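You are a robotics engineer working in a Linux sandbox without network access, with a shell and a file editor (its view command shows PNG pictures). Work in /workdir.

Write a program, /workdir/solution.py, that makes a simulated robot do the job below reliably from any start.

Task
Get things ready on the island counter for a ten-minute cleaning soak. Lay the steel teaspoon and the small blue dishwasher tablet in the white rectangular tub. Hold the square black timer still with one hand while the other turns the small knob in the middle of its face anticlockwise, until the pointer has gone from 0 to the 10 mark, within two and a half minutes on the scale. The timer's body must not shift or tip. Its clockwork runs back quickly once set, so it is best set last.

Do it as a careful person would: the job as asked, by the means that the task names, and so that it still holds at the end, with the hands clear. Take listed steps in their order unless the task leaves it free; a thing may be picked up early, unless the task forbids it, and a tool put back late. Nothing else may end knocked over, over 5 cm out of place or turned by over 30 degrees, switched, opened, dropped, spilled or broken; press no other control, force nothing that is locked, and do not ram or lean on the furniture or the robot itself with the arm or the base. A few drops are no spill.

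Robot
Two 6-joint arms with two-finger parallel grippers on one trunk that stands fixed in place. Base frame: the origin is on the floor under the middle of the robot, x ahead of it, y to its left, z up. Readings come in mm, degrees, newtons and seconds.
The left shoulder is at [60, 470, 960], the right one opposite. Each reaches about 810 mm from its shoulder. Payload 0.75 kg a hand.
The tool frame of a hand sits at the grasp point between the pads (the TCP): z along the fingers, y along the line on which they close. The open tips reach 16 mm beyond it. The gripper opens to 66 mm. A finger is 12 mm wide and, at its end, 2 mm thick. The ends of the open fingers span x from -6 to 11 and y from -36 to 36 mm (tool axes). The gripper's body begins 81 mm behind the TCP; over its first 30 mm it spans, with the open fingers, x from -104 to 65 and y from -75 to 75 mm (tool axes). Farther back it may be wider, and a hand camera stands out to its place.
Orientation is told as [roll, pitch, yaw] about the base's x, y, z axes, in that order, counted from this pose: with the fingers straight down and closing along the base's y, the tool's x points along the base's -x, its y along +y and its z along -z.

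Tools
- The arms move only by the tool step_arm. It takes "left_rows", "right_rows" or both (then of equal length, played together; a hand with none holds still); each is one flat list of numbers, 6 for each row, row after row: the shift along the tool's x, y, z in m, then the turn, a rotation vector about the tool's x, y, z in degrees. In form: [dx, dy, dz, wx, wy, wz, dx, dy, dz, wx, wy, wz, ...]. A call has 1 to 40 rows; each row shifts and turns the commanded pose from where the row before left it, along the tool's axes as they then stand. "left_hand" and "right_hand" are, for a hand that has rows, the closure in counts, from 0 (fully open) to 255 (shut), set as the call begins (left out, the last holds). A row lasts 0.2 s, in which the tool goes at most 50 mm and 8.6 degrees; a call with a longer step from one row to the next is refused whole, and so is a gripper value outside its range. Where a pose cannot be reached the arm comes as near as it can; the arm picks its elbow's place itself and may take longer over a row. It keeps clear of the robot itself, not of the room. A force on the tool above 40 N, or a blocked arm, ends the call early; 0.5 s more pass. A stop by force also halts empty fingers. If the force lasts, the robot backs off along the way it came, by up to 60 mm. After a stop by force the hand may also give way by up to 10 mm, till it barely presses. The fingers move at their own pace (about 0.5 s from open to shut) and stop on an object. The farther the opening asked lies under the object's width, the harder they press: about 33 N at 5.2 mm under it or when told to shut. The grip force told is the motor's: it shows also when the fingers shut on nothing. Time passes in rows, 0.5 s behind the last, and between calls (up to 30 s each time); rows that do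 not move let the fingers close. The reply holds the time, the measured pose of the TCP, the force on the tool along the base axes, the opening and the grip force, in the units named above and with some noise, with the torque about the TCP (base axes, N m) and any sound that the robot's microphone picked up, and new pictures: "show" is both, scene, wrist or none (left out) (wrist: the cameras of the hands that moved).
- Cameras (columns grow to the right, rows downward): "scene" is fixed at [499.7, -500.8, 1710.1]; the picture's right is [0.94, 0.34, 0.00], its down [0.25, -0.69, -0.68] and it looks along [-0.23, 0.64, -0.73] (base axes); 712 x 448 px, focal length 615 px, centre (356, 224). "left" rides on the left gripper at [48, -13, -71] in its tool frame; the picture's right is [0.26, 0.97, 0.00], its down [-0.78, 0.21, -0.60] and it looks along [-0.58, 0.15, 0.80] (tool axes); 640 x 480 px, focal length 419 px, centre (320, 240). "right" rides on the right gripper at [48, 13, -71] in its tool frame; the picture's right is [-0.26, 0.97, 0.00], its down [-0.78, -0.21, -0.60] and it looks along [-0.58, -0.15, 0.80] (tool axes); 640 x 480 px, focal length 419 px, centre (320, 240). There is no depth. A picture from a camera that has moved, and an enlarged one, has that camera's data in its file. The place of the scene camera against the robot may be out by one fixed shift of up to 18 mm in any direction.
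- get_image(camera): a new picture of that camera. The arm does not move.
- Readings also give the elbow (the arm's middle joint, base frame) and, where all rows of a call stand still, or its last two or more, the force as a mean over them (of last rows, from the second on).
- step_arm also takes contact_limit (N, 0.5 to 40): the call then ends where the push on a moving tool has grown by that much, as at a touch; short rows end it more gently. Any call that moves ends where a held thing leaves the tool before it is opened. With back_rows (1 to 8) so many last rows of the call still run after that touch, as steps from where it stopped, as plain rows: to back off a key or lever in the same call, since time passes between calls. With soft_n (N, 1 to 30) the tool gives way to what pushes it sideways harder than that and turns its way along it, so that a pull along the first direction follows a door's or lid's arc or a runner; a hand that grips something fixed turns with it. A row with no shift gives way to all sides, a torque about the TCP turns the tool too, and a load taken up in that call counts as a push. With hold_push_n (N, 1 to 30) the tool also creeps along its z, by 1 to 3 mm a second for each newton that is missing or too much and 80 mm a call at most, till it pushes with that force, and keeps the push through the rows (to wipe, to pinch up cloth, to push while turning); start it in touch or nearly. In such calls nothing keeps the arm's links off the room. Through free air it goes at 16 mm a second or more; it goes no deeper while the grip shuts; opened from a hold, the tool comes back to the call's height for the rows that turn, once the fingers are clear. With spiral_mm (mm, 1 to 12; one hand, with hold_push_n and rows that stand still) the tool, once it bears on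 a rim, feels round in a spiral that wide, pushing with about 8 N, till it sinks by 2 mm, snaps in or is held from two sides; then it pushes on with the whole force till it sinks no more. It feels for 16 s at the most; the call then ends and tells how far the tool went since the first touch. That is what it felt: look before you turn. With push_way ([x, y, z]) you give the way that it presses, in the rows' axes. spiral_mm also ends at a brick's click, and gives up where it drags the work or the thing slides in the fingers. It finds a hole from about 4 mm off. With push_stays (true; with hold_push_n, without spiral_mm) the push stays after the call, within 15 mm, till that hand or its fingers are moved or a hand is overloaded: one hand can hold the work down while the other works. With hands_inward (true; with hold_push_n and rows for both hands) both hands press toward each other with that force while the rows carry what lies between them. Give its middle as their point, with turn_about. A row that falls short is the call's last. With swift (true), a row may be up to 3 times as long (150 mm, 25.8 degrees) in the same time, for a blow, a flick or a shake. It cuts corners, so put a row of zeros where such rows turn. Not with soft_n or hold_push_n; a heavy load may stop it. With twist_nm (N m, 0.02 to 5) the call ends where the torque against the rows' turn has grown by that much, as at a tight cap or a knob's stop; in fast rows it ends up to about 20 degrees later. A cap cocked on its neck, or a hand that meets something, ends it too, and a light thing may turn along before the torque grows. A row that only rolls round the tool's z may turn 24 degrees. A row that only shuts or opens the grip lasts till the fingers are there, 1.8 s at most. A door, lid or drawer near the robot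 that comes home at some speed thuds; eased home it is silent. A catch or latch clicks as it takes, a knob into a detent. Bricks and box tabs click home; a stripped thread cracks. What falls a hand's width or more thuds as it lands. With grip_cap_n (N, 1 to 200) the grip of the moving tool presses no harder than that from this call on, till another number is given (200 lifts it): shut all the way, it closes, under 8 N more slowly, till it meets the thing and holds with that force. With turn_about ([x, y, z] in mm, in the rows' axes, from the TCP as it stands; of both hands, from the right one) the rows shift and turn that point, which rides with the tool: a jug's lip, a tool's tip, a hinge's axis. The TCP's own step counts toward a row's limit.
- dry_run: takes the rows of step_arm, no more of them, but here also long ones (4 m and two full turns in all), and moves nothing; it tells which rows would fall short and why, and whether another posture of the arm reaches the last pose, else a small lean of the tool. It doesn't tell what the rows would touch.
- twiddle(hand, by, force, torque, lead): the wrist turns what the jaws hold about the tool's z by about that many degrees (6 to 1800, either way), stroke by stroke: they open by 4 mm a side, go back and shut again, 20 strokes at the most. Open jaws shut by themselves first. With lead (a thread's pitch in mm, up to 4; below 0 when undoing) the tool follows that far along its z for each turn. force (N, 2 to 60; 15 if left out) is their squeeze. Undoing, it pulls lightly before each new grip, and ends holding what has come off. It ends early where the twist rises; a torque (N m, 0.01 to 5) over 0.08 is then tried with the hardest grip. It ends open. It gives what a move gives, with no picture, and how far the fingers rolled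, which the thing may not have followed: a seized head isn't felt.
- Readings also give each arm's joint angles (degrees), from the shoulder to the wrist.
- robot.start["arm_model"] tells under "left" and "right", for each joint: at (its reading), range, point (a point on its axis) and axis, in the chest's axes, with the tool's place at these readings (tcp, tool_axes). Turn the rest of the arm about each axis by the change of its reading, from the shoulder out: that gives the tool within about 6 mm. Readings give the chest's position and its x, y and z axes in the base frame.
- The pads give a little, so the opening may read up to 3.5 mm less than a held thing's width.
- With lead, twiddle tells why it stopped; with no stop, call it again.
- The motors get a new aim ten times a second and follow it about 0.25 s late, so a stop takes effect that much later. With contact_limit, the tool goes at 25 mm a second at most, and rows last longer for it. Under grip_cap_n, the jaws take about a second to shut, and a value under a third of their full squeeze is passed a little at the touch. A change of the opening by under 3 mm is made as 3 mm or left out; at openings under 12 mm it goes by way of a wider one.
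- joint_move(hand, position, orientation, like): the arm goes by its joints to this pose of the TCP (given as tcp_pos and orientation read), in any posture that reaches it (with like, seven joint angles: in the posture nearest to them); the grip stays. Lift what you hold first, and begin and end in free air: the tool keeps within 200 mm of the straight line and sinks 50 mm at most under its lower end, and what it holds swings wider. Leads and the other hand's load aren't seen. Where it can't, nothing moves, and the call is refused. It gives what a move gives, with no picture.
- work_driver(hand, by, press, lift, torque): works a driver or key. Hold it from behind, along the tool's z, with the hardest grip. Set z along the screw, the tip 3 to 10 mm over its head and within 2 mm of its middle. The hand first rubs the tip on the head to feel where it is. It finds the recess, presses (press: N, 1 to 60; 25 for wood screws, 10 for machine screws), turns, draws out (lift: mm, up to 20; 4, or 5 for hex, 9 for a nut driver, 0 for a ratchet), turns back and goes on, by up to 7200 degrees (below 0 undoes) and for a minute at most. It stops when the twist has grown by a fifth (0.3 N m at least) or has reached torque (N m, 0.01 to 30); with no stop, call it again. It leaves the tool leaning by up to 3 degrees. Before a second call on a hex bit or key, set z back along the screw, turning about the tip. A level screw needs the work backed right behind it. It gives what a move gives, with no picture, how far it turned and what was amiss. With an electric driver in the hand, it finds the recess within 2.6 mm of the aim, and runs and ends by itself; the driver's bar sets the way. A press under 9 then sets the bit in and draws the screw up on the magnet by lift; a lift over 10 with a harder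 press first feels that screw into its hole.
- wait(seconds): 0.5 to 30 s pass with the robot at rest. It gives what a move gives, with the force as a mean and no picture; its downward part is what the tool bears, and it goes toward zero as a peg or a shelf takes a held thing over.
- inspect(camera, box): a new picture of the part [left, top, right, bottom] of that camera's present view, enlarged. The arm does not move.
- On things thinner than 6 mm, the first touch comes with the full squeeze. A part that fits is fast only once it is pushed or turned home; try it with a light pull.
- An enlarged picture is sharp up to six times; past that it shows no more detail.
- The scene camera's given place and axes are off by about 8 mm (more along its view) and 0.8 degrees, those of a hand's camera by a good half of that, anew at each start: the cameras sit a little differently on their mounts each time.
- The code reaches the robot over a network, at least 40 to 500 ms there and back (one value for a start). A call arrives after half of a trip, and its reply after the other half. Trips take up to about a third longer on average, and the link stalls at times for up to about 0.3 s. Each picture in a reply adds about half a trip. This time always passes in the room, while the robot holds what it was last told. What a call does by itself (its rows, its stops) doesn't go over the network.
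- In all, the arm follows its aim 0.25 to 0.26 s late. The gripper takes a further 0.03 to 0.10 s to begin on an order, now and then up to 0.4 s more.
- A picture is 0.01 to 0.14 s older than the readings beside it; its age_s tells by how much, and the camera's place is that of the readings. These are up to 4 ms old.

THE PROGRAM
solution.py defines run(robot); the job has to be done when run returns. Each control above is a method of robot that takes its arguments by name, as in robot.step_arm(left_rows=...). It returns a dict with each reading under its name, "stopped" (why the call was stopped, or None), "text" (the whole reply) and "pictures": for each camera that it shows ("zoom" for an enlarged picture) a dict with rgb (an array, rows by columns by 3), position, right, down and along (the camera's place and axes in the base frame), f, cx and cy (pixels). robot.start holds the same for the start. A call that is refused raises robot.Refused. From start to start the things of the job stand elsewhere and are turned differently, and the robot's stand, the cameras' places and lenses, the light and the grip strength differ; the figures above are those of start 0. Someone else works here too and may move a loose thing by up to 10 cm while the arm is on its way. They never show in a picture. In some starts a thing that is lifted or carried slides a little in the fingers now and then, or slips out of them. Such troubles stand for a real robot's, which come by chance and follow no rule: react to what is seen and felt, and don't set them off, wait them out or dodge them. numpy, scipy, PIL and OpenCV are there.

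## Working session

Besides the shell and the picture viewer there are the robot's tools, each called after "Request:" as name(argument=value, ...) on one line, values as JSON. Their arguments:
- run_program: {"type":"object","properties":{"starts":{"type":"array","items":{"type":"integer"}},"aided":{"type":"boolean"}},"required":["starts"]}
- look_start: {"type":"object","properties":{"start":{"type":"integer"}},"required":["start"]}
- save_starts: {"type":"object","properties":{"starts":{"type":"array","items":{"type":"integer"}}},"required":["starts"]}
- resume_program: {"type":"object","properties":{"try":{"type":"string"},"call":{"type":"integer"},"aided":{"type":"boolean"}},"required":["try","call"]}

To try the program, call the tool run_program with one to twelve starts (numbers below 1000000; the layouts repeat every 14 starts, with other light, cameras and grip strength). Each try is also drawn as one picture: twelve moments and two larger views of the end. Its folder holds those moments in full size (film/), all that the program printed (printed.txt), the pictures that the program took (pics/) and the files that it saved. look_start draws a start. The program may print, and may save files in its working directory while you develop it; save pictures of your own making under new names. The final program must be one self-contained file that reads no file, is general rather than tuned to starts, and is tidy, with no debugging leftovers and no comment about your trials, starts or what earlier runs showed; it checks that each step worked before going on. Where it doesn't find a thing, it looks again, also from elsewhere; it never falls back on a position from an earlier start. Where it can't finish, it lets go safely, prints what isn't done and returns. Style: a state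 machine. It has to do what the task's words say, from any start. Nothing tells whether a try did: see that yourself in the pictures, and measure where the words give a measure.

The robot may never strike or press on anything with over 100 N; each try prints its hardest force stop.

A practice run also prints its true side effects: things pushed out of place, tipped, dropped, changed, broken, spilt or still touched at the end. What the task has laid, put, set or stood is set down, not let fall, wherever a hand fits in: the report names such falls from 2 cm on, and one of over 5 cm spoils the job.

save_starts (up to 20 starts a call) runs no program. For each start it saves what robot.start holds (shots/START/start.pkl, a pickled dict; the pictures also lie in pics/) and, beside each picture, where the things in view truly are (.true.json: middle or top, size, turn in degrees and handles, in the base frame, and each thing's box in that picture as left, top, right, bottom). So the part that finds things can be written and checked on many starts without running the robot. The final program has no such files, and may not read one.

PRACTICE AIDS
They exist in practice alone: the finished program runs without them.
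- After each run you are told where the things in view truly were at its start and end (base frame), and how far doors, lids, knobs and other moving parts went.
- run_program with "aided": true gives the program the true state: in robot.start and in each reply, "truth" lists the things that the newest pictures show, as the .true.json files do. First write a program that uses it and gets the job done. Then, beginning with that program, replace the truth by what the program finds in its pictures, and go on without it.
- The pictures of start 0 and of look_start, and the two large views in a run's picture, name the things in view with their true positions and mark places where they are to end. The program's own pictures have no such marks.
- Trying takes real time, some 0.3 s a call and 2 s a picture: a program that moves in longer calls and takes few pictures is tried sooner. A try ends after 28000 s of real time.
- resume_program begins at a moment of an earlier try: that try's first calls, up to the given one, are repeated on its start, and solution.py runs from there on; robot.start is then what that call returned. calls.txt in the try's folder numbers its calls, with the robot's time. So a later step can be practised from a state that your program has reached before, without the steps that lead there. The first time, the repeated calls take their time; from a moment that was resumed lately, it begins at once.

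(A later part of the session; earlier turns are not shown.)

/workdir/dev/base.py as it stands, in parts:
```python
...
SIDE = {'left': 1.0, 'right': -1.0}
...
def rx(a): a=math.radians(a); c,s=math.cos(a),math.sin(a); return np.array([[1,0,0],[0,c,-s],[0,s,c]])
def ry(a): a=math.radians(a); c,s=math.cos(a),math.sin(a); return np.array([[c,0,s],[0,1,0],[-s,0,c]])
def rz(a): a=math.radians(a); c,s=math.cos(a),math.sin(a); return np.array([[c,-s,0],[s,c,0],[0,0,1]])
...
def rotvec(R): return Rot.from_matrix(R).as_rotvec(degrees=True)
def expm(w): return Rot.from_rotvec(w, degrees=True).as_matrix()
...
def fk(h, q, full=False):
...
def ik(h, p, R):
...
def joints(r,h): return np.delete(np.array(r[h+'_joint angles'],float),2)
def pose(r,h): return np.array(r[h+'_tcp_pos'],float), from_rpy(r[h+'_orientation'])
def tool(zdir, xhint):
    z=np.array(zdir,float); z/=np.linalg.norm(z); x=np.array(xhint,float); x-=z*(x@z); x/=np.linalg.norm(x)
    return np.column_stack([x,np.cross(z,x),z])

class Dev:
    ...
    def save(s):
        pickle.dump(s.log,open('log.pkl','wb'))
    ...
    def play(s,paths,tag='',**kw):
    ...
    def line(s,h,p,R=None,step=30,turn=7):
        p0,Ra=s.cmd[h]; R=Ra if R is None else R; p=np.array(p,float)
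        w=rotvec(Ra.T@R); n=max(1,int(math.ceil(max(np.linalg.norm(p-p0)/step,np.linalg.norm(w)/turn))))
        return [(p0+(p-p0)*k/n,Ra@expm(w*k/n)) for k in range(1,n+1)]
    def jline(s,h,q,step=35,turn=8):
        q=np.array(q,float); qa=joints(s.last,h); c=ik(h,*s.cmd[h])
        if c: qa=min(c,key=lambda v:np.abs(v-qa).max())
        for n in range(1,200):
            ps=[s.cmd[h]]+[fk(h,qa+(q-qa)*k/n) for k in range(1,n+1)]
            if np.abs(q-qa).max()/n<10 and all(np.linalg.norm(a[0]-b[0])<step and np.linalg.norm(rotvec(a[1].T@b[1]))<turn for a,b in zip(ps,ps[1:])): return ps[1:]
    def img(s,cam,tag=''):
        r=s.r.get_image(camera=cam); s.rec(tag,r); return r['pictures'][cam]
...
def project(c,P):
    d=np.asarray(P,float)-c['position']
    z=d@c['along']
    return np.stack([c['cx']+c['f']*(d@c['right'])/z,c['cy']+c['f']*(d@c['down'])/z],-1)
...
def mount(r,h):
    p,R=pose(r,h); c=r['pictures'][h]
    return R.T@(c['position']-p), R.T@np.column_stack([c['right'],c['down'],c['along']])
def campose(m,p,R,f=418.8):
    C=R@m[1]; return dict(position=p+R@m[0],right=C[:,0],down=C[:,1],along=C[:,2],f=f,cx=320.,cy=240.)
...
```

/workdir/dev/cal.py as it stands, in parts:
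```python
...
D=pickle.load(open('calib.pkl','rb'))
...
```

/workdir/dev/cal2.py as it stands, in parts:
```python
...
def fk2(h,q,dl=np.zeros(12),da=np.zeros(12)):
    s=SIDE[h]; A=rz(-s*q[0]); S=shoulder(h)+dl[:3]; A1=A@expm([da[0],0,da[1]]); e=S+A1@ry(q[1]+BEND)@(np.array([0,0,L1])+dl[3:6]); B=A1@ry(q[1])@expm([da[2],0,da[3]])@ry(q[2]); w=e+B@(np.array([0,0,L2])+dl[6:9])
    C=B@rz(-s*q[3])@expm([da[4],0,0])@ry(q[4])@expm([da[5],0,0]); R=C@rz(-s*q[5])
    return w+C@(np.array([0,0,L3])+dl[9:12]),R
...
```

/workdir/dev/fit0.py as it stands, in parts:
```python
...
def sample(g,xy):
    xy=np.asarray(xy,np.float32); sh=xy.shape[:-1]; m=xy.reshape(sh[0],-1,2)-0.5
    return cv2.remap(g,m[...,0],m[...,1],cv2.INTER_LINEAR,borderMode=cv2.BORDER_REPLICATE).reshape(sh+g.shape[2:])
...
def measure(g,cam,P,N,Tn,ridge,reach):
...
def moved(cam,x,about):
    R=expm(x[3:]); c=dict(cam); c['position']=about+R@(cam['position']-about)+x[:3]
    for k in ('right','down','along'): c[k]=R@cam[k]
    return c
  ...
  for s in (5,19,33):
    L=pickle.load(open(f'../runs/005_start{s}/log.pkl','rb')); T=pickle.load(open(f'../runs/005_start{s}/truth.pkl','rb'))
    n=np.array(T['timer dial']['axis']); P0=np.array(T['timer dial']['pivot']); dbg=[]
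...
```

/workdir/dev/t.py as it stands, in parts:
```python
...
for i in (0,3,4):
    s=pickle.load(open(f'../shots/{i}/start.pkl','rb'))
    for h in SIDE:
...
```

View /workdir/my/p.png

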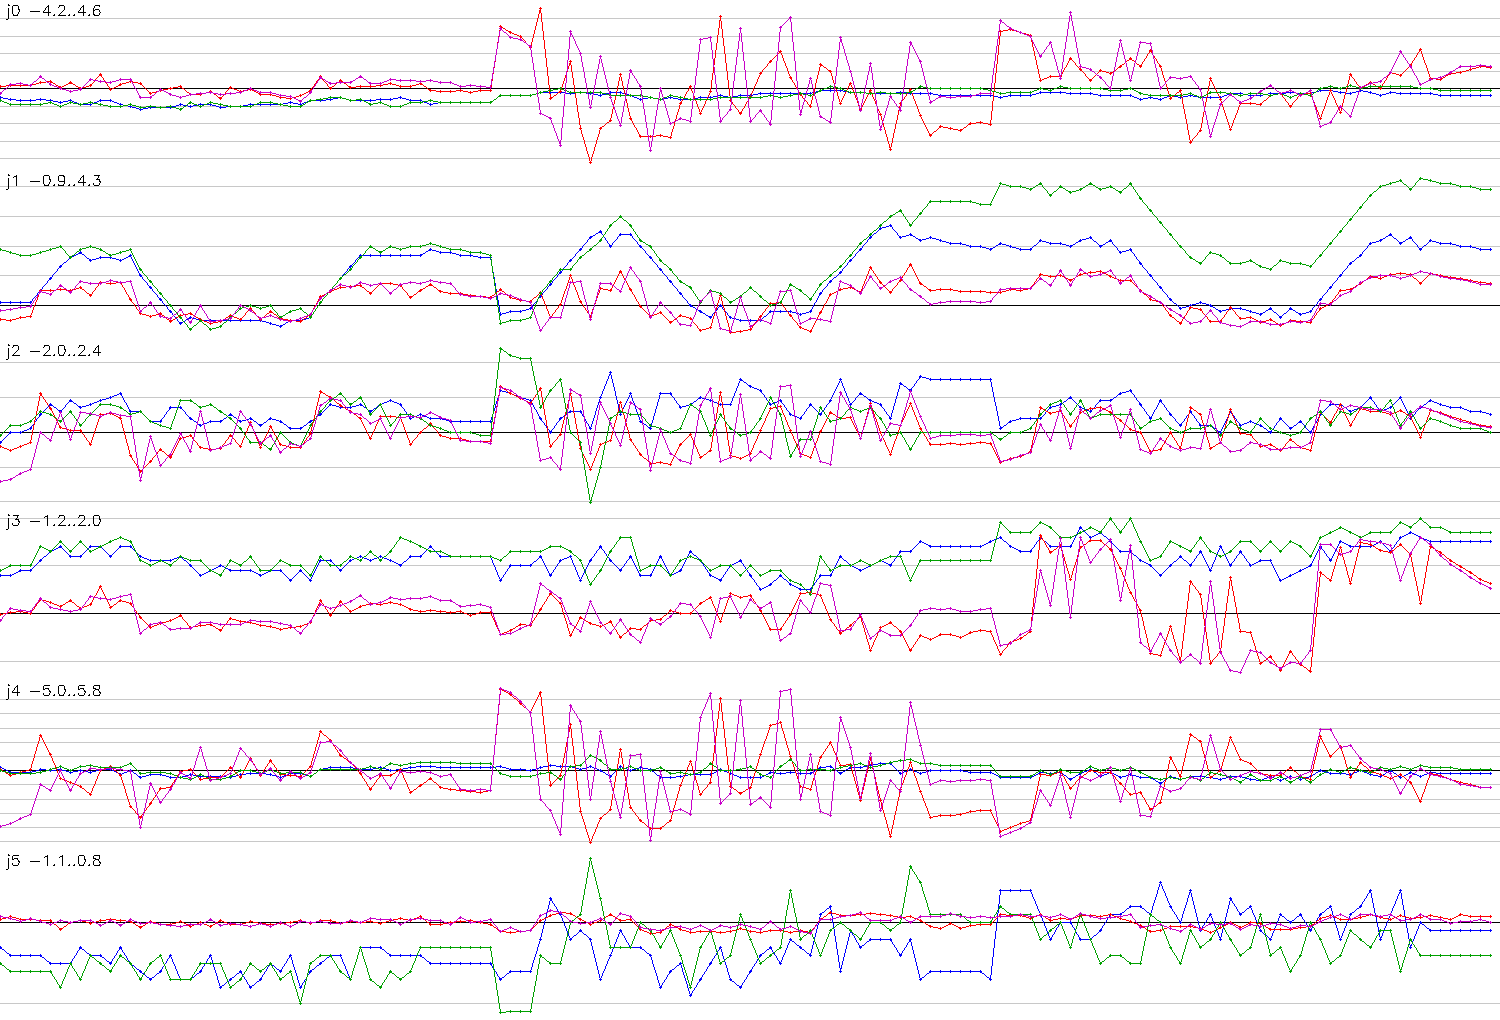

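```bash
cd /workdir/dev && cat > v2.py <<'EOF'
from cal import *
L=pickle.load(open(f'../runs/006_start4/log.pkl','rb'))[2:]
h='left'; prev=None
for tag,cmd,r in L[2:50]:
    q=joints(r,h); p,R=pose(r,h)
    np.set_printoptions(precision=1)
    if prev is not None: print(tag,'dq',q-prev,'err',p-cmd[h][0],rotvec(R@cmd[h][1].T),'F',r[h+'_ft_force'])
    prev=q
EOF
python3 v2.py
```

```text
rest dq [0.  0.  0.1 0.  0.  0. ] err [ 0.2  1.8 -1.4] [-0.8  0.   0. ] F [-0.2, 0.0, 4.7]
step dq [-0.3  0.   0.  -0.2 -0.2 -0.4] err [ 0.3  0.5 -6.2] [-1.1  0.9 -0.1] F [-10.9, -2.0, -9.7]
step dq [-0.5  0.  -0.1 -0.2 -0.5 -0.5] err [  1.2   0.9 -10.7] [-1.4  1.5 -0.1] F [-4.0, -1.6, -6.3]
step dq [-0.5  0.  -0.6 -0.3 -0.3 -0.4] err [  2.6   1.  -12.4] [-1.5  1.8 -0. ] F [4.5, 0.6, -2.6]
step dq [-0.3 -0.1 -0.1 -0.6 -0.6 -0.4] err [  3.5   1.  -16.4] [-1.3  2.3 -0.2] F [6.0, -0.1, -1.6]
step dq [-0.6 -0.2 -0.6 -0.4 -0.3 -0.2] err [  4.3   3.  -16.5] [-1.4  2.3  0.2] F [6.9, 1.0, -2.1]
step dq [-0.4 -0.7 -0.3 -0.2 -0.5 -0.5] err [  3.9   2.1 -14.3] [-1.5  1.9  0.1] F [10.0, 1.1, 2.1]
step dq [-0.2 -0.3 -0.3 -0.4 -0.2 -0.4] err [  3.3   0.9 -16.4] [-1.6  2.4  0. ] F [2.3, -1.6, -6.4]
step dq [-0.4 -0.4 -0.3 -0.6 -0.4 -0.5] err [  3.7   1.  -16.9] [-1.4  2.4 -0.2] F [0.8, 0.2, -6.4]
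step dq [-0.6 -0.5 -0.3 -0.2 -0.8 -0.2] err [  4.4   2.  -16.7] [-1.6  2.1  0.1] F [3.8, 0.1, -5.2]
step dq [-0.5 -0.2 -0.9 -0.4 -0.1 -0.6] err [  5.    2.9 -15.6] [-1.5  2.1  0.1] F [13.0, 1.6, 5.7]
step dq [ 0.2 -0.3  0.4  0.2 -0.1  0.3] err [  3.8   4.7 -10.1] [-1.1  1.   0.1] F [13.9, 2.1, 9.7]
step dq [0.5 0.  0.1 0.3 0.6 0.3] err [ 2.2  4.6 -5.7] [-0.9  0.4  0.1] F [8.1, 2.1, 7.1]
step dq [0.4 0.  0.4 0.4 0.4 0.5] err [ 0.5  3.7 -3.1] [-0.9  0.2  0.2] F [3.9, 1.0, 4.1]
step dq [0.4 0.  0.8 0.4 0.2 0.6] err [-0.4  3.8 -2.2] [-0.9 -0.2  0.3] F [4.6, 0.8, 8.0]
step dq [0.6 0.  0.4 0.5 0.4 0.1] err [-1.8  2.   0.3] [-1.  -0.5 -0. ] F [-1.4, -0.6, 2.1]
step dq [0.3 0.6 0.1 0.2 0.6 0.4] err [-1.5  3.7  0.9] [-0.8 -0.4  0. ] F [-2.2, 0.7, 1.1]
step dq [0.5 0.3 0.2 0.2 0.3 0.5] err [-1.1  3.5  2.7] [-0.6 -0.9  0.1] F [0.5, 0.9, 4.2]
step dq [0.4 0.4 0.5 0.5 0.4 0.6] err [-1.4  3.4  2.1] [-0.7 -0.8  0.3] F [0.3, 0.6, 5.6]
step dq [0.2 0.4 0.4 0.5 0.4 0. ] err [-0.9  3.6  1.6] [-0.9 -0.7  0. ] F [0.3, 1.3, 5.0]
step dq [0.5 0.4 0.6 0.3 0.3 0.5] err [-1.2  3.7  1.6] [-0.7 -0.7  0.1] F [-2.9, -0.4, 1.5]
step dq [0.4 0.4 0.2 0.4 0.6 0.5] err [-1.1  3.6  2.1] [-0.7 -0.7  0.2] F [0.4, 0.4, 4.4]
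step dq [0.5 0.4 0.5 0.4 0.5 0.2] err [-1.6  3.3  1.5] [-0.7 -0.5  0. ] F [-5.8, -0.3, -2.1]
step dq [0.4 0.4 0.2 0.3 0.4 0.5] err [-1.4  3.2  2.5] [-0.7 -0.7  0.1] F [0.8, 1.0, 5.1]
step dq [0.4 0.3 0.6 0.5 0.3 0.6] err [-1.7  2.9  2.2] [-0.8 -0.6  0.3] F [-5.4, 0.6, -0.7]
step dq [0.4 0.3 0.3 0.4 0.2 0.3] err [-0.8  2.9  3.2] [-0.8 -0.9  0.2] F [-0.1, 1.3, 4.0]
step dq [0.5 0.6 0.2 0.2 0.7 0.6] err [-0.7  2.9  3.1] [-0.7 -0.7  0.3] F [0.5, 1.4, 4.8]
step dq [0.3 0.4 0.4 0.6 0.4 0. ] err [-0.8  3.   3.1] [-0.9 -0.8  0.1] F [0.6, 0.9, 4.9]
step dq [0.6 0.5 0.6 0.2 0.2 0.6] err [-0.3  2.5  1.3] [-0.6 -0.7  0.1] F [-3.0, 0.3, 1.3]
step dq [-0.4  0.1 -0.2  0.   0.1 -0.3] err [-1.6  0.9 -2.8] [-1.1  0.6  0.1] F [-14.8, -2.1, -8.6]
step dq [-0.3  0.  -0.1 -0.4 -0.3 -0.3] err [-1.2  0.3 -7. ] [-1.2  1.3  0.1] F [-9.6, -0.3, -7.6]
step dq [-0.3  0.  -0.5 -0.6 -0.4 -0.4] err [ 0.  -0.  -9.2] [-1.   1.7 -0.1] F [-4.9, -1.3, -7.5]
step dq [-0.6  0.  -0.4 -0.2 -0.4 -0.7] err [  1.    0.8 -12.1] [-1.2  2.1 -0.2] F [-1.5, -0.2, -6.3]
step dq [-0.4  0.  -0.3 -0.3 -0.5  0. ] err [  1.9   0.8 -15.4] [-1.3  2.4  0.2] F [2.3, -0.1, -5.4]
step dq [-0.4 -0.4 -0.6 -0.5 -0.4 -0.4] err [  2.9   1.3 -14.3] [-1.2  2.2  0.2] F [8.1, 0.2, -0.2]
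step dq [-0.3 -0.4 -0.2 -0.3 -0.3 -0.4] err [  2.6   0.4 -15.9] [-1.4  2.6  0.1] F [2.0, -0.3, -6.9]
step dq [-0.4 -0.4 -0.3 -0.5 -0.6 -0.5] err [  2.7   0.9 -16.8] [-1.2  2.5  0. ] F [2.2, -0.6, -6.6]
step dq [-0.3 -0.4 -0.5 -0.5 -0.3 -0.4] err [  3.2   0.1 -16.2] [-1.2  2.4 -0.2] F [1.5, -0.3, -5.3]
step dq [-0.6 -0.4 -0.8 -0.2 -0.3 -0.4] err [  3.6   1.2 -14.7] [-1.4  2.2  0. ] F [9.3, 0.7, 2.0]
step dq [-0.4 -0.4 -0.3 -0.4 -0.3 -0.4] err [  3.3   1.2 -15.1] [-1.4  2.4  0.1] F [6.8, -0.1, -1.3]
step dq [-0.6 -0.2 -0.5 -0.2 -0.4 -0.5] err [  4.1   1.4 -15.5] [-1.6  2.4 -0. ] F [4.8, 1.0, -4.0]
rest dq [ 0.1 -0.1  0.  -0.2 -0.1  0. ] err [  4.    2.1 -14.6] [-1.4  2.2  0. ] F [7.7, 2.3, -0.5]
rest dq [ 0.   0.  -0.1  0.   0.   0. ] err [  4.    2.1 -14.1] [-1.4  2.1  0. ] F [8.3, 1.8, 1.0]
rest dq [ 0.  -0.1  0.   0.   0.   0. ] err [  4.    2.2 -13.5] [-1.3  2.   0. ] F [7.4, 1.5, 0.5]
rest dq [0. 0. 0. 0. 0. 0.] err [  4.    2.2 -13.1] [-1.3  1.9  0. ] F [8.1, 0.9, 0.8]
rest dq [ 0.  -0.1  0.   0.   0.   0. ] err [  3.8   2.  -12.7] [-1.3  1.8  0. ] F [9.0, 0.3, 1.9]
rest dq [0. 0. 0. 0. 0. 0.] err [  3.8   1.9 -12.4] [-1.3  1.8  0. ] F [7.9, 1.3, 1.2]
```

```bash
cd /workdir/dev && cat > v.py <<'EOF'
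from base import *
L=pickle.load(open(f'../runs/002_start4/log.pkl','rb'))
ims=[]
for t,_,r in L:
    if t.startswith('grip'):
        im=r['pictures']['left']['rgb'][:,:,::-1]; ims.append((255*(im/255.)**.55).astype(np.uint8))
s=pickle.load(open('../shots/13/start.pkl','rb')); im=s['pictures']['right']['rgb'][:,:,::-1]; ims.append((255*(im/255.)**.55).astype(np.uint8))
cv2.imwrite('../my/p.png',np.vstack([np.hstack([ims[1],ims[3]]),np.hstack([ims[4],ims[5]])]))
EOF
python3 v.py
```

```text
(no output)
```

View /workdir/my/p.png

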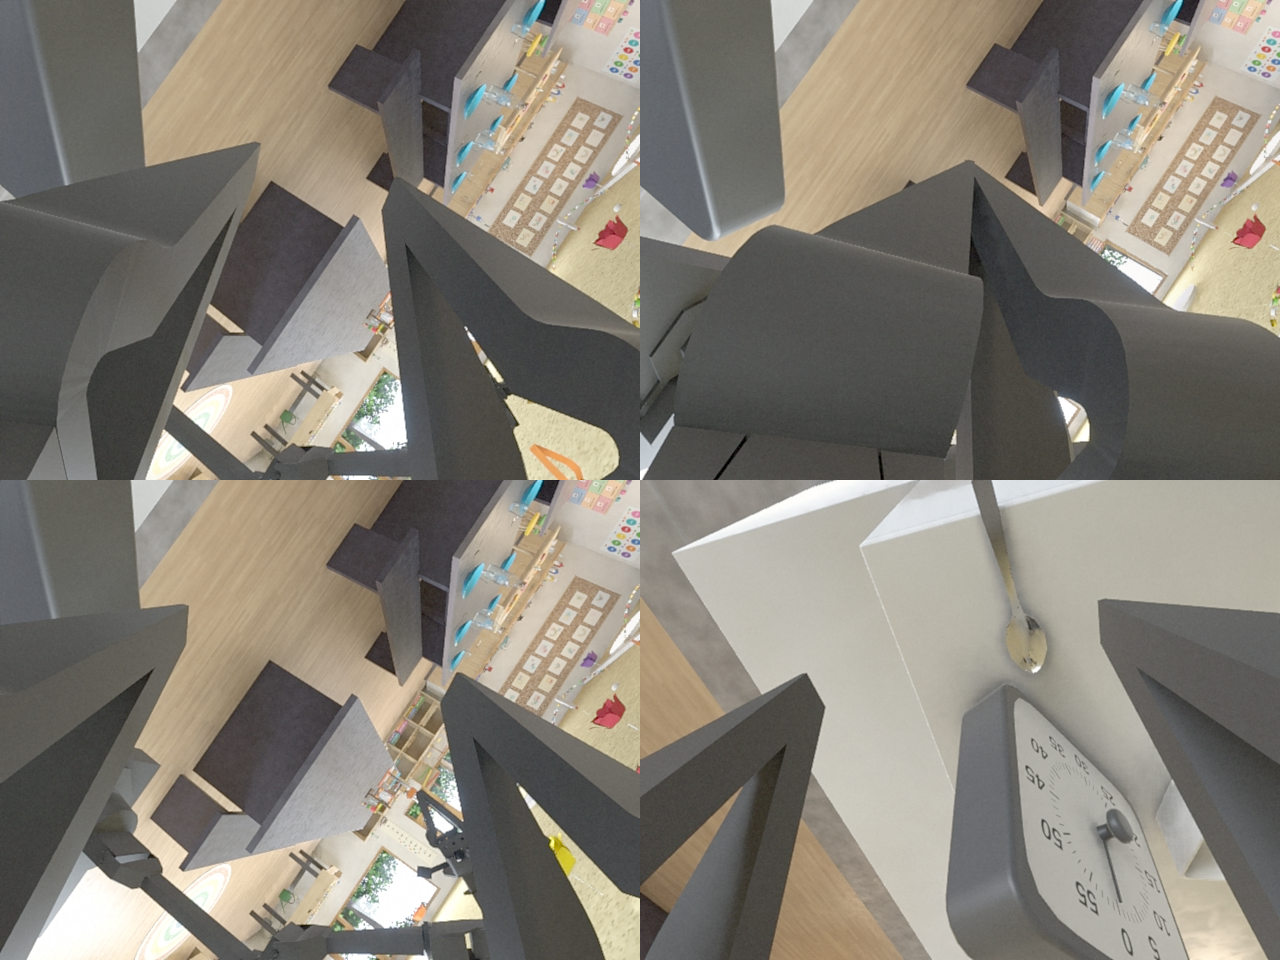

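```bash
cd /workdir/dev && cat > fing.py <<'EOF'
from fit0 import *
from cal import D, grav
from cal2 import fk2
import scipy.sparse as sp
def cam_axes(s):
    al=np.array([-48,13*s,0.]); al/=np.linalg.norm(al); a=np.radians(36.6)
    along=al*np.sin(a)+[0,0,np.cos(a)]; right=np.array([13*s,48,0.]); right/=np.linalg.norm(right)
    return np.column_stack([right,np.cross(along,right),along])
print(np.round(cam_axes(1).T,4).tolist())
def toolcam(h,m):
    s=SIDE[h]; C=expm(m[3:])@cam_axes(s)
    return dict(position=np.array([48.3,-13*s,-71.])+m[:3],right=C[:,0],down=C[:,1],along=C[:,2],f=418.8,cx=320.,cy=240.)
def edges(g,w):
    P=[];N=[];T=[]
    for k,sg in enumerate((-1,1)):
        xa,xb,ta,tb,xa2,ta2,xb2,tb2,zt=g[9*k:9*k+9]; y=lambda t:sg*(w/2+t)
        A=np.array([xa,y(ta),zt]); Ai=np.array([xa,y(tb),zt]); B=np.array([xb,y(tb),zt]); A2=np.array([xa2,y(ta2),-24]); B2=np.array([xb2,y(tb2),-24])
        for a,b,ts,n in ((A,A2,np.linspace(.05,.75,12),[0,sg,.5]),(Ai,B,np.linspace(.2,.85,8),[0,-sg,1]),(B,B2,np.linspace(.05,1.2,14),[-1,-sg,0])):
            for t in ts: P.append(a+(b-a)*t); T.append((b-a)/np.linalg.norm(b-a)); N.append(-np.array(n,float))
    return np.array(P),np.array(N),np.array(T)
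sets=[]
for (s,h),V in D.items():
    L=pickle.load(open(f'../runs/005_start{s}/log.pkl','rb'))
    im=np.mean([r['pictures'][h]['rgb'].mean(2) for t,_,r in L if t=='view_'+h and r['pictures']],0).astype(np.float32)
    V=[v for v in V if v['k']>90]
    def res(x):
        out=[]
        for v in V:
            p1,R1=fk2(h,v['q']+x[:6],np.r_[x[12:15],np.zeros(9)]); c=toolcam(h,x[6:12]); C=R1@np.column_stack([c['right'],c['down'],c['along']])
            out.append(np.r_[v['cam1'][0]-p1-R1@c['position'],rotvec(v['cam1'][1]@C.T)]/[.7,.7,.7,.1,.1,.1])
        return np.r_[np.ravel(out),x[:6]/3,x[6:9]/4,x[9:12]/.3,x[12:]/10]
    r=least_squares(res,np.zeros(15)); sd=np.sqrt(np.diag(np.linalg.inv(r.jac.T@r.jac)))
    sets.append(dict(h=h,ims=[(im,66.)],m0=r.x[6:12],sd=sd[6:12]*1.3,name=f'cal{s}{h}')); print(s,h,r.x[6:12],sd[6:12])
for i in range(20):
    st=pickle.load(open(f'../shots/{i}/start.pkl','rb'))
    for h in SIDE:
        S=dict(h=h,ims=[(st['pictures'][h]['rgb'].mean(2).astype(np.float32),66.)],m0=np.zeros(6),sd=np.array([3,3,3,.3,.3,.3]),name=f'{i}{h}')
        if i==4 and h=='left':
            L=pickle.load(open(f'../runs/002_start4/log.pkl','rb'))
            S['ims']+=[(r['pictures'][h]['rgb'].mean(2).astype(np.float32),r['left_opening']) for t,_,r in L if t in('grip60','grip128','grip200','grip0')]
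        sets.append(S)
g0=np.array([6,-5,2,0,18,20,-17,2.5,16]*2,float); g=g0.copy(); M=np.array([S['m0'] for S in sets])
def coarse(S,m):
    im,w=S['ims'][0]; P,N,T=edges(g,w); best=None
    for dx in np.arange(-9,9.1,1.):
      for dy in np.arange(-9,9.1,1.):
        for dz in (-6,-3,0,3,6):
            mm=np.r_[dx,dy,dz,0,0,0]; c=toolcam(S['h'],mm); a=project(c,P); t=project(c,P+T*.5)-a; n=t[:,::-1]*[1,-1]; n/=np.linalg.norm(n,axis=1)[:,None]; n*=np.sign(np.sum(n*(project(c,P+N*.5)-a),1))[:,None]
            i,o=sample(im,(a+4*n)[None])[0],sample(im,(a-4*n)[None])[0]; sc=np.clip((o-i)/(o+i+10),-.1,.25).sum()
            if best is None or sc>best[0]: best=(sc,mm)
    return best[1]
for it,reach in enumerate((25,14,8,5,4,2.5,2.5)):
    if it==3:
        for k in range(6,len(sets)): M[k]=coarse(sets[k],M[k])
    use=range(len(sets)) if it>=3 else range(6)
    obs=[]
    for k in use:
        S=sets[k]
        for im,w in S['ims']:
            P,N,T=edges(g,w); hit,n,ok=measure(im,toolcam(S['h'],M[k]),P,N,T,np.zeros(len(P),bool),reach); obs.append((k,w,hit,n,ok))
    def f(x):
        gg=x[:18]; m=x[18:].reshape(-1,6); E={w:edges(gg,w)[0] for w in set(o[1] for o in obs)}
        r=np.concatenate([np.sum((project(toolcam(sets[k]['h'],m[k]),E[w])-hit)*n,1)[ok]/.5 for k,w,hit,n,ok in obs])
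        s=max(1,reach/3); r=s*np.sign(r)*np.sqrt(np.log1p((r/s)**2))
        return np.r_[r,(gg-g0)/np.array([2,2,1,1,4,4,4,3,1]*2),np.concatenate([(m[k]-sets[k]['m0'])/sets[k]['sd'] for k in use])]
    r=least_squares(f,np.r_[g,M[:len(use)].ravel()],max_nfev=8); g=r.x[:18]; M[:len(use)]=r.x[18:].reshape(-1,6)
    np.set_printoptions(precision=2); print(it,g,np.median(np.abs(r.fun)))
for k in range(6): print(sets[k]['name'],M[k],M[k]-sets[k]['m0'])
print('mean',M[6:].mean(0),'sd',M[6:].std(0), M[6::2].mean(0), M[7::2].mean(0))
ims=[]
for k in (0,1,14,33):
    im,w=sets[k]['ims'][-2 if k==14 else 0]; im=cv2.cvtColor((255*(im/255)**.6).astype(np.uint8),cv2.COLOR_GRAY2BGR)
    for p in project(toolcam(sets[k]['h'],M[k]),edges(g,w)[0]): cv2.circle(im,(int(p[0]),int(p[1])),1,(0,0,255),-1)
    ims.append(im)
cv2.imwrite('../my/p.png',np.vstack([np.hstack(ims[:2]),np.hstack(ims[2:])]))
EOF
time python3 fing.py
```

```text
[[0.2614, 0.9652, 0.0], [-0.7749, 0.2099, -0.5962], [-0.5755, 0.1559, 0.8028]]
5 left [-1.3   2.43  1.31  0.1  -0.45 -0.01] [0.27 0.31 0.7  0.03 0.03 0.3 ]
5 right [-1.27 -4.08  1.87 -0.02  0.22  0.03] [0.29 0.34 0.66 0.03 0.03 0.3 ]
19 left [-6.22  3.95  6.49 -0.41 -0.22 -0.01] [0.26 0.29 0.7  0.03 0.03 0.3 ]
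19 right [ 1.71 -3.07  3.67 -0.16  0.05  0.03] [0.28 0.35 0.61 0.03 0.03 0.3 ]
33 left [-4.07 -0.77  6.81  0.51 -0.07  0.01] [0.27 0.3  0.7  0.03 0.03 0.3 ]
33 right [-4.11 -2.05  2.14 -0.17 -0.4   0.02] [0.29 0.33 0.65 0.03 0.03 0.3 ]
0 [  7.32  -2.46   1.93  -0.1   15.81  19.6  -16.9    3.78  17.54   7.4   -2.34   1.47  -0.75  15.93  17.54 -16.92   3.15  16.93] 0.21814633245584059
1 [  7.34  -2.27   2.15  -0.23  16.05  19.15 -16.42   3.59  17.45   7.41  -2.2    1.48  -0.88  16.08  17.8  -16.44   2.86  16.95] 0.13813931503869947
2 [  7.31  -2.28   2.19  -0.24  16.06  19.1  -16.47   3.6   17.45   7.42  -2.19   1.5   -0.87  16.05  17.95 -16.43   2.87  16.95] 0.13006298601316252
3 [  6.78  -3.31   1.9    0.34  15.45  20.43 -18.42   4.45  18.81   7.34  -2.73   1.23  -0.26  15.95  18.67 -17.41   3.71  17.7 ] 0.21737248093297099
4 [  6.78  -3.28   1.95   0.34  15.44  20.47 -18.43   4.5   18.68   7.19  -2.82   1.4   -0.28  15.73  19.08 -17.6    3.75  17.72] 0.1701363705961348
5 [  6.87  -3.13   2.01   0.27  15.5   20.34 -18.22   4.43  18.42   7.15  -2.87   1.41  -0.27  15.71  19.07 -17.64   3.74  17.79] 0.15909235139613165
6 [  6.89  -3.08   2.02   0.26  15.51  20.33 -18.18   4.43  18.35   7.13  -2.88   1.44  -0.28  15.68  19.13 -17.68   3.74  17.79] 0.1555473395201194
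cal5left [-1.56  2.53  1.04  0.07 -0.45  0.45] [-0.25  0.1  -0.27 -0.02 -0.    0.45]
cal5right [-0.99 -4.01  0.7   0.03  0.22 -0.38] [ 0.28  0.06 -1.17  0.05  0.   -0.41]
cal19left [-6.58  3.98  6.69 -0.44 -0.23  0.41] [-0.36  0.03  0.2  -0.03 -0.01  0.42]
cal19right [ 1.78 -3.14  2.73 -0.11  0.05 -0.48] [ 0.07 -0.07 -0.94  0.05  0.   -0.51]
cal33left [-4.15 -0.91  6.36  0.49 -0.07  0.27] [-0.08 -0.14 -0.45 -0.02 -0.    0.26]
cal33right [-3.5  -1.85  0.16 -0.13 -0.4  -0.39] [ 0.6   0.2  -1.98  0.04  0.01 -0.4 ]
mean [-0.47  0.08  0.53 -0.05 -0.01 -0.02] sd [3.75 2.92 4.08 0.24 0.2  0.27] [-0.56  0.06 -0.42 -0.1   0.01  0.17] [-0.38  0.1   1.48 -0.   -0.04 -0.2 ]
real	1m9.300s
user	1m16.038s
sys	0m0.358s
```

View /workdir/my/p.png

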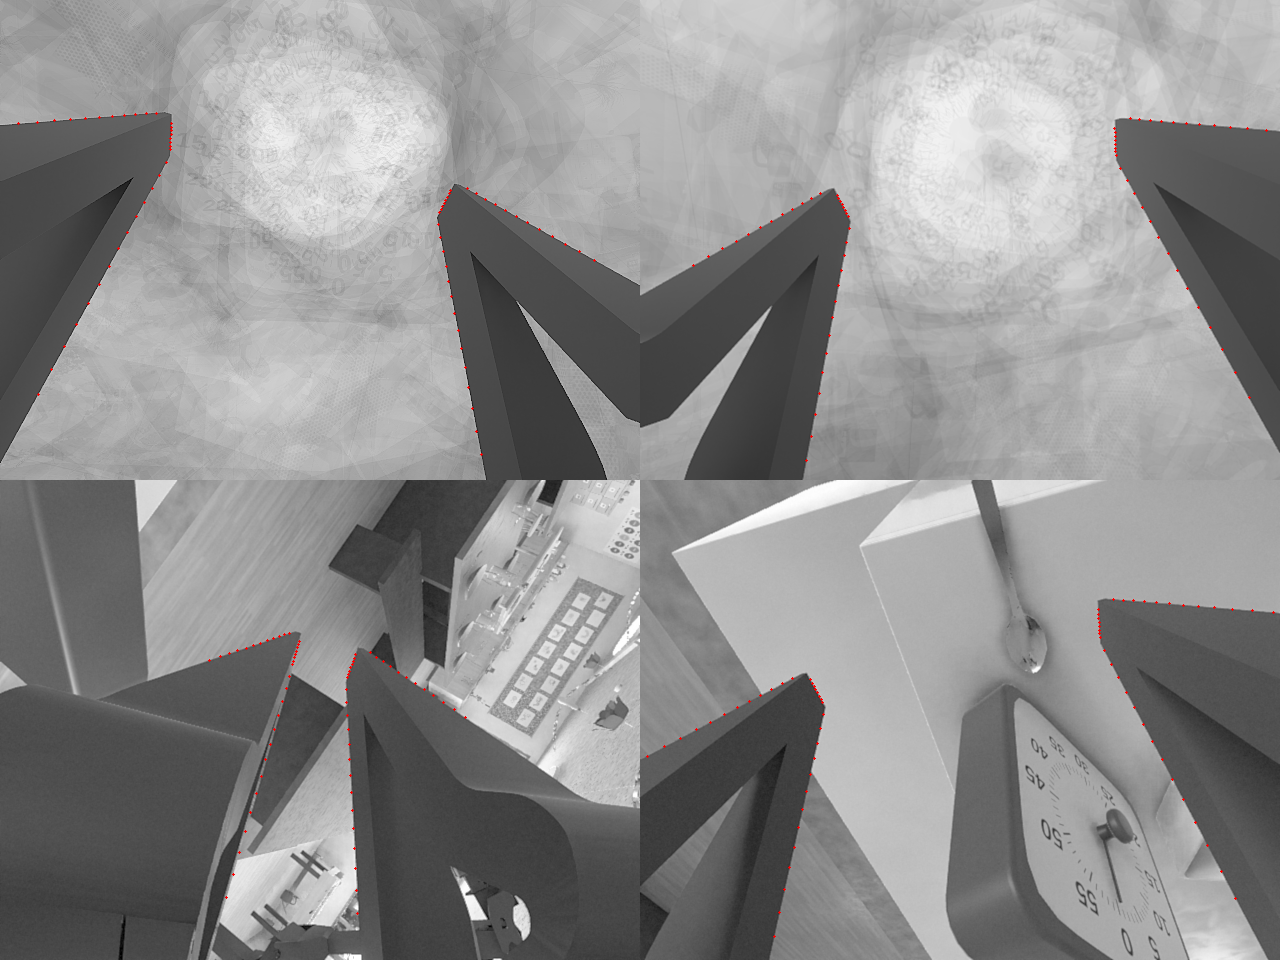

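```bash
cd /workdir/dev && cat > e6.py <<'EOF'
def run(robot):
    d=Dev(robot)
    try:
        d.play({h:d.line(h,d.cmd[h][0]+[0,SIDE[h]*50,50],ry(-10)@d.cmd[h][1]) for h in SIDE},'up')
        d.play({h:d.jline(h,[10,-5,50,0,100,0]) for h in SIDE},'up')
        q=np.array([20,-5,75,0,15,0.])
        p,R=fk('left',q); tgt=p-R[:,2]*75
        m=mount(robot.start,'right'); best=None
        for a in range(0,360,10):
            v=R[:,1]*-np.sign(R[1,1]); Cm=tool(-v,rz(0)@(R[:,2]*np.cos(np.radians(a))+R[:,0]*np.sin(np.radians(a))))@rx(-8)
            Rr=Cm@m[1].T; pr=tgt+v*330-Rr@m[0]
            for qq in ik('right',pr,Rr):
                c=abs(qq[3])+abs(qq[5])*.3+ (1000 if qq[2]<35 or qq[4]<20 else 0)
                if best is None or c<best[0]: best=(c,qq)
        print(best,p)
        d.play({'right':d.jline('right',best[1]),'left':d.jline('left',q)},'go')
        for k,g in ((-90,0),(0,0),(90,150),(174,150)):
            q[5]=k
            d.play({'left':d.jline('left',q)+[fk('left',q)]*4},'roll',left_hand=g)
            d.img('right','pic')
    finally:
        d.save()
EOF
cat base.py e6.py > ../solution.py
```

```text
(no output)
```

Request:
run_program(starts=[5])

```text
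start 5: the program ran to its end; ended at 29 s after 11 calls; force stops 0; side effects: none; picture: runs/007_start5/film.png
truly, at the start (base frame, mm): teaspoon middle [472.0, 29.0, 956.0], turned 42.0 degrees; white spoon tub top [721.0, 171.0, 954.0], turned -105.0 degrees; dishwasher tablet middle [513.0, -61.0, 958.0], turned -179.0 degrees; visual timer middle [581.0, -20.0, 1048.0], turned -90.0 degrees; timer dial middle [537.0, -20.0, 1048.0], turned to 0.0 degrees (shut 0.0, open 330.0)
truly, at the end (base frame, mm): teaspoon middle [472.0, 29.0, 956.0], turned 42.0 degrees; white spoon tub top [721.0, 171.0, 954.0], turned -105.0 degrees; dishwasher tablet middle [513.0, -61.0, 958.0], turned -179.0 degrees; visual timer middle [581.0, -20.0, 1048.0], turned -90.0 degrees; timer dial middle [537.0, -20.0, 1048.0], turned to 0.0 degrees (shut 0.0, open 330.0)
truly, parts that move: timer dial turns from 0 (shut) to 330 (open) degrees: 0 at the start, 0 to 0 on the way, 0 at the end
(np.float64(93.64357593576513), array([ 66.1,  27.4,  39.2, -72.3,  20.4, -71. ])) [ 543.1  294.2 1384.1]
```

```bash
cd /workdir/dev && cat > v.py <<'EOF'
from cal2 import *
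from fit0 import sample
L=pickle.load(open(f'../runs/007_start5/log.pkl','rb'))
off={'left':(np.array([0.04,-0.25,0.25,-0.59,-2.22,-0.09]),[-7.4,-1.6,-.5]),'right':(np.array([-0.02,-0.2,0.04,1.19,2.56,1.59]),[10.9,-4.2,1.6])}
ims=[]
for i,(t,_,r) in enumerate(L):
    if t=='pic':
        c=r['pictures']['right']; rr=L[i-1][2]
        T={h:fk2(h,joints(rr,h)+off[h][0],np.r_[off[h][1],np.zeros(9)]) for h in SIDE}
        C=np.column_stack([[0.2560,-0,0],[0,0,0],[0,0,0]])
        right=np.array([-.256,.9667,0]); along=np.array([-.5762,-.1528,.8029]); C=expm([0,.22,0])@np.column_stack([right,np.cross(along,right),along])
        cam=campose((np.array([47.3,9,-70]),C),*T['right']); p,R=T['left']
        k=len(ims); ax=0 if k%2 else 1
        Z,A=np.meshgrid(np.arange(40,-260,-1/3),np.arange(-120,120,1/3))
        px=project(cam,p+Z[...,None]*R[:,2]+A[...,None]*R[:,ax]); print(R.T@(cam['position']-p))
        im=sample(c['rgb'],px)[:,:,::-1]; im=(255*(im/255.)**.5).astype(np.uint8)
        for z in range(40,-260,-20):
            for a in range(-120,121,20): cv2.circle(im,((40-z)*3,(a+120)*3),4 if z==0 or a==0 else 2,(0,0,255) if a>0 else (0,200,0) if a<0 else (255,0,0),-1)
        ims.append(im)
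cv2.imwrite('../my/p.png',np.vstack([np.hstack(ims[:2]),np.hstack(ims[2:])]))
EOF
python3 v.py
```

```text
[-334.13    2.16  -58.61]
[  -3.93 -333.13  -56.51]
[333.15   0.16 -56.37]
[ 36.57 331.22 -58.28]
```

View /workdir/my/p.png

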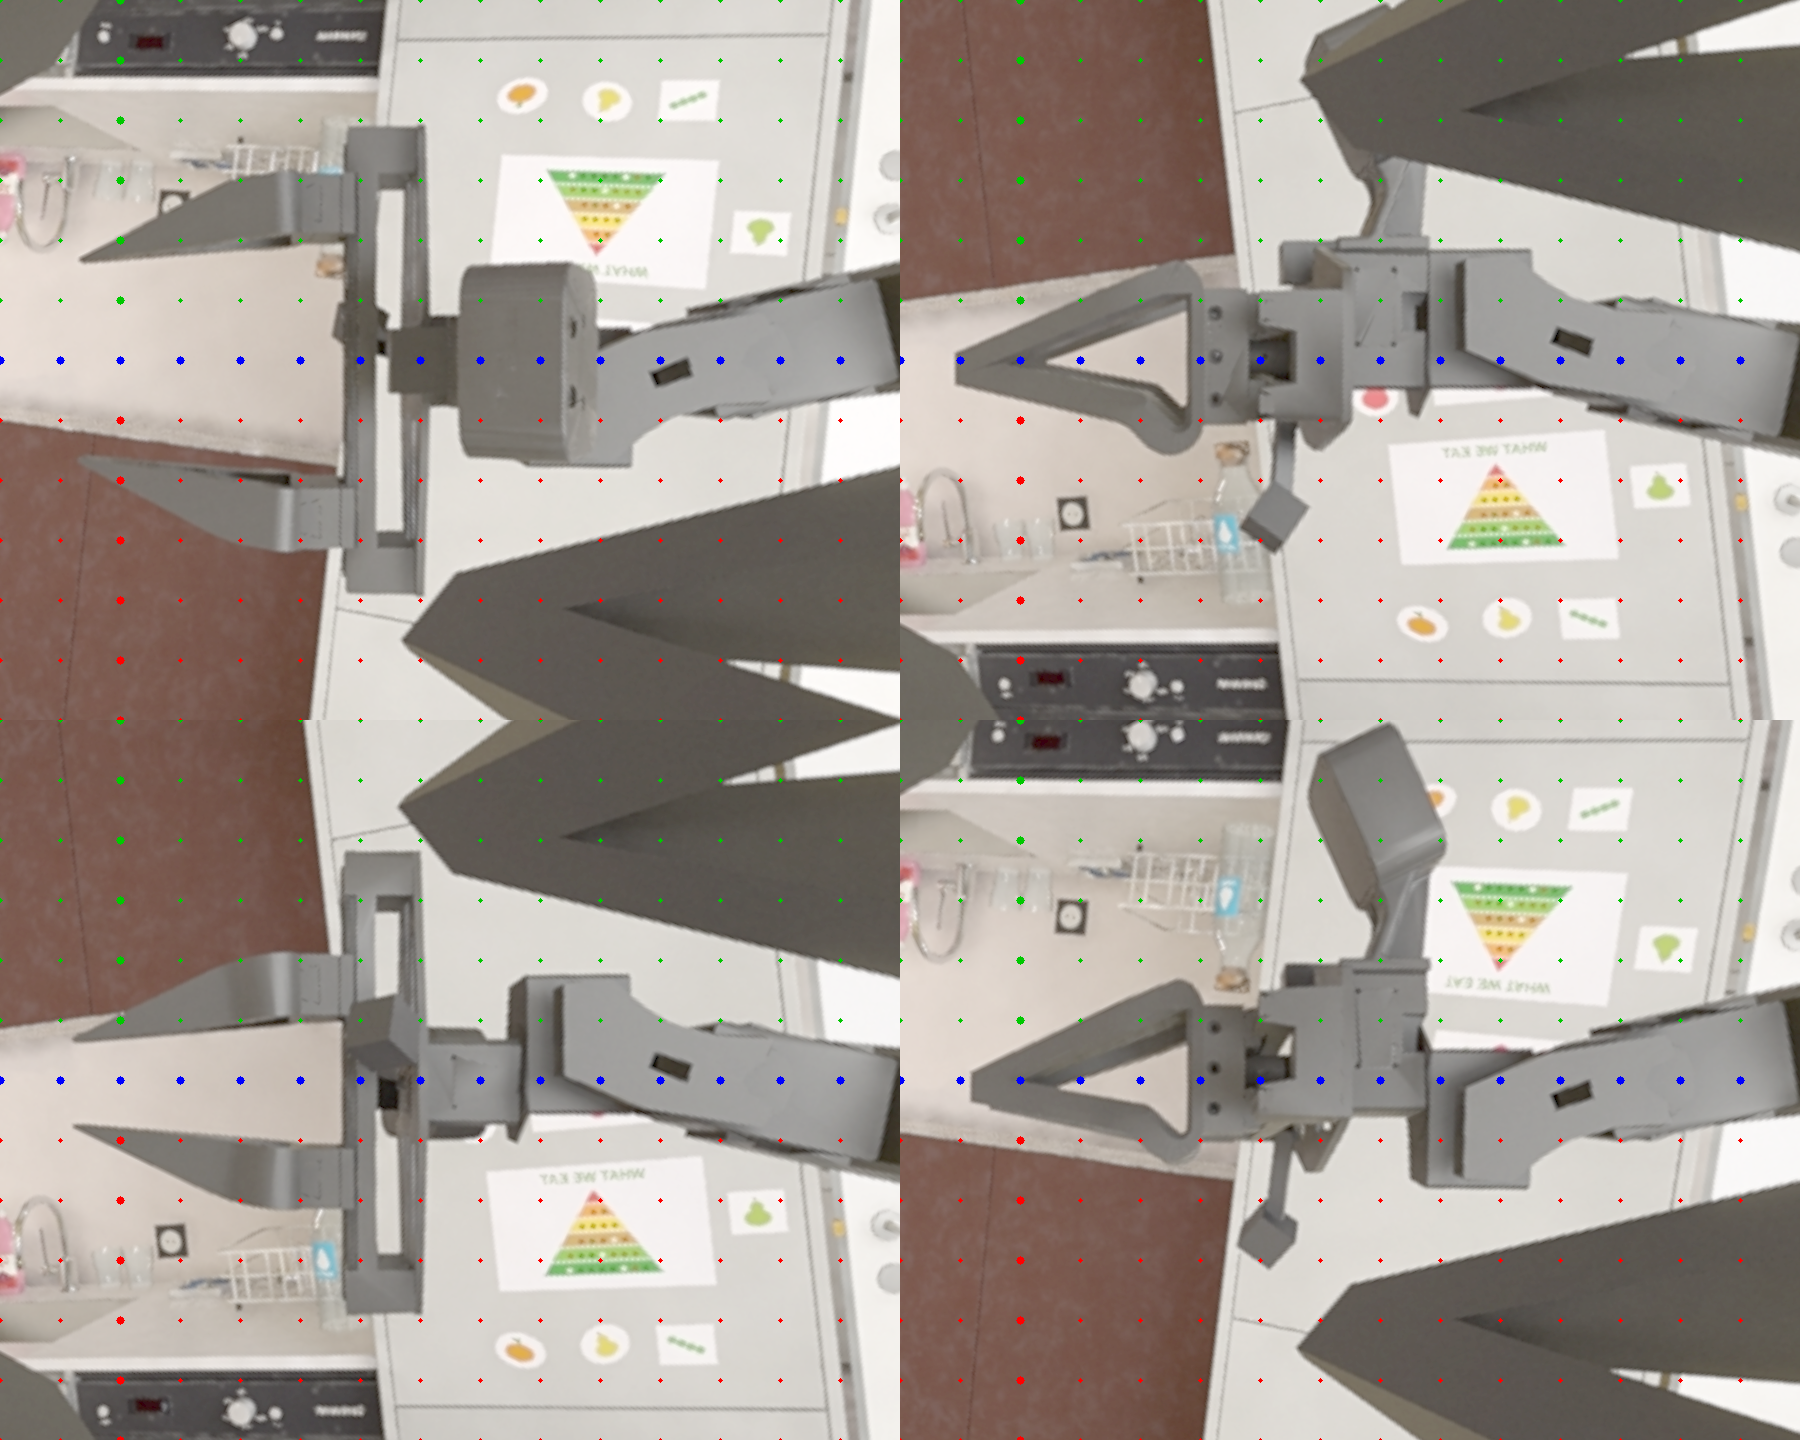

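```bash
cd /workdir/dev && cat > lay.py <<'EOF'
import json,glob,pickle
LAY={}
for i in range(20):
    T=LAY.setdefault(i%14,{})
    for c in ['scene','left','right']:
        for t in json.load(open(f'/workdir/shots/{i}/pics/000_{c}.true.json'))['things']: T[t['name']]=t
def poses(i):
    import math
    T=LAY[i%14]; tub=T['white spoon tub']; ax=T['timer dial']['axis']; pv=T['timer dial']['pivot']
    return dict(tub=(tub['top'][0],tub['top'][1],tub['yaw']),spoon=(*T['teaspoon']['centre'][:2],T['teaspoon']['yaw']),tablet=(*T['dishwasher tablet']['centre'][:2],T['dishwasher tablet']['yaw']),timer=(pv[0],pv[1],math.degrees(math.atan2(ax[1],ax[0]))))
if __name__=='__main__':
    for i in range(14):
        print(i,LAY[i].get('white spoon tub'))
EOF
python3 lay.py
```

```text
0 {'name': 'white spoon tub', 'top': [490.0, 120.0, 954.0], 'size': [182.0, 122.0], 'yaw': 0.0}
1 {'name': 'white spoon tub', 'top': [666.0, 64.0, 954.0], 'size': [182.0, 122.0], 'yaw': 94.0}
2 {'name': 'white spoon tub', 'top': [609.0, 200.0, 954.0], 'size': [182.0, 122.0], 'yaw': 98.0}
3 {'name': 'white spoon tub', 'top': [632.0, 17.0, 954.0], 'size': [182.0, 122.0], 'yaw': -1.0}
4 {'name': 'white spoon tub', 'top': [658.0, 195.0, 954.0], 'size': [182.0, 122.0], 'yaw': 163.0}
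5 {'name': 'white spoon tub', 'top': [721.0, 171.0, 954.0], 'size': [182.0, 122.0], 'yaw': -105.0}
6 {'name': 'white spoon tub', 'top': [595.0, 45.0, 954.0], 'size': [182.0, 122.0], 'yaw': -90.0}
7 None
8 {'name': 'white spoon tub', 'top': [663.0, 137.0, 954.0], 'size': [182.0, 122.0], 'yaw': 8.0}
9 {'name': 'white spoon tub', 'top': [636.0, 287.0, 954.0], 'size': [182.0, 122.0], 'yaw': -81.0}
10 {'name': 'white spoon tub', 'top': [602.0, 73.0, 954.0], 'size': [182.0, 122.0], 'yaw': -156.0}
11 {'name': 'white spoon tub', 'top': [686.0, 257.0, 954.0], 'size': [182.0, 122.0], 'yaw': -173.0}
12 None
13 {'name': 'white spoon tub', 'top': [560.0, 115.0, 954.0], 'size': [182.0, 122.0], 'yaw': -106.0}
```

Request:
save_starts(starts=[21,26,35,40])

```text
shots/21: start.pkl, pics/000_scene.true.json, pics/000_right.true.json, pics/000_left.true.json
shots/26: start.pkl, pics/000_scene.true.json, pics/000_right.true.json, pics/000_left.true.json
shots/35: start.pkl, pics/000_scene.true.json, pics/000_right.true.json, pics/000_left.true.json
shots/40: start.pkl, pics/000_scene.true.json, pics/000_right.true.json, pics/000_left.true.json
```

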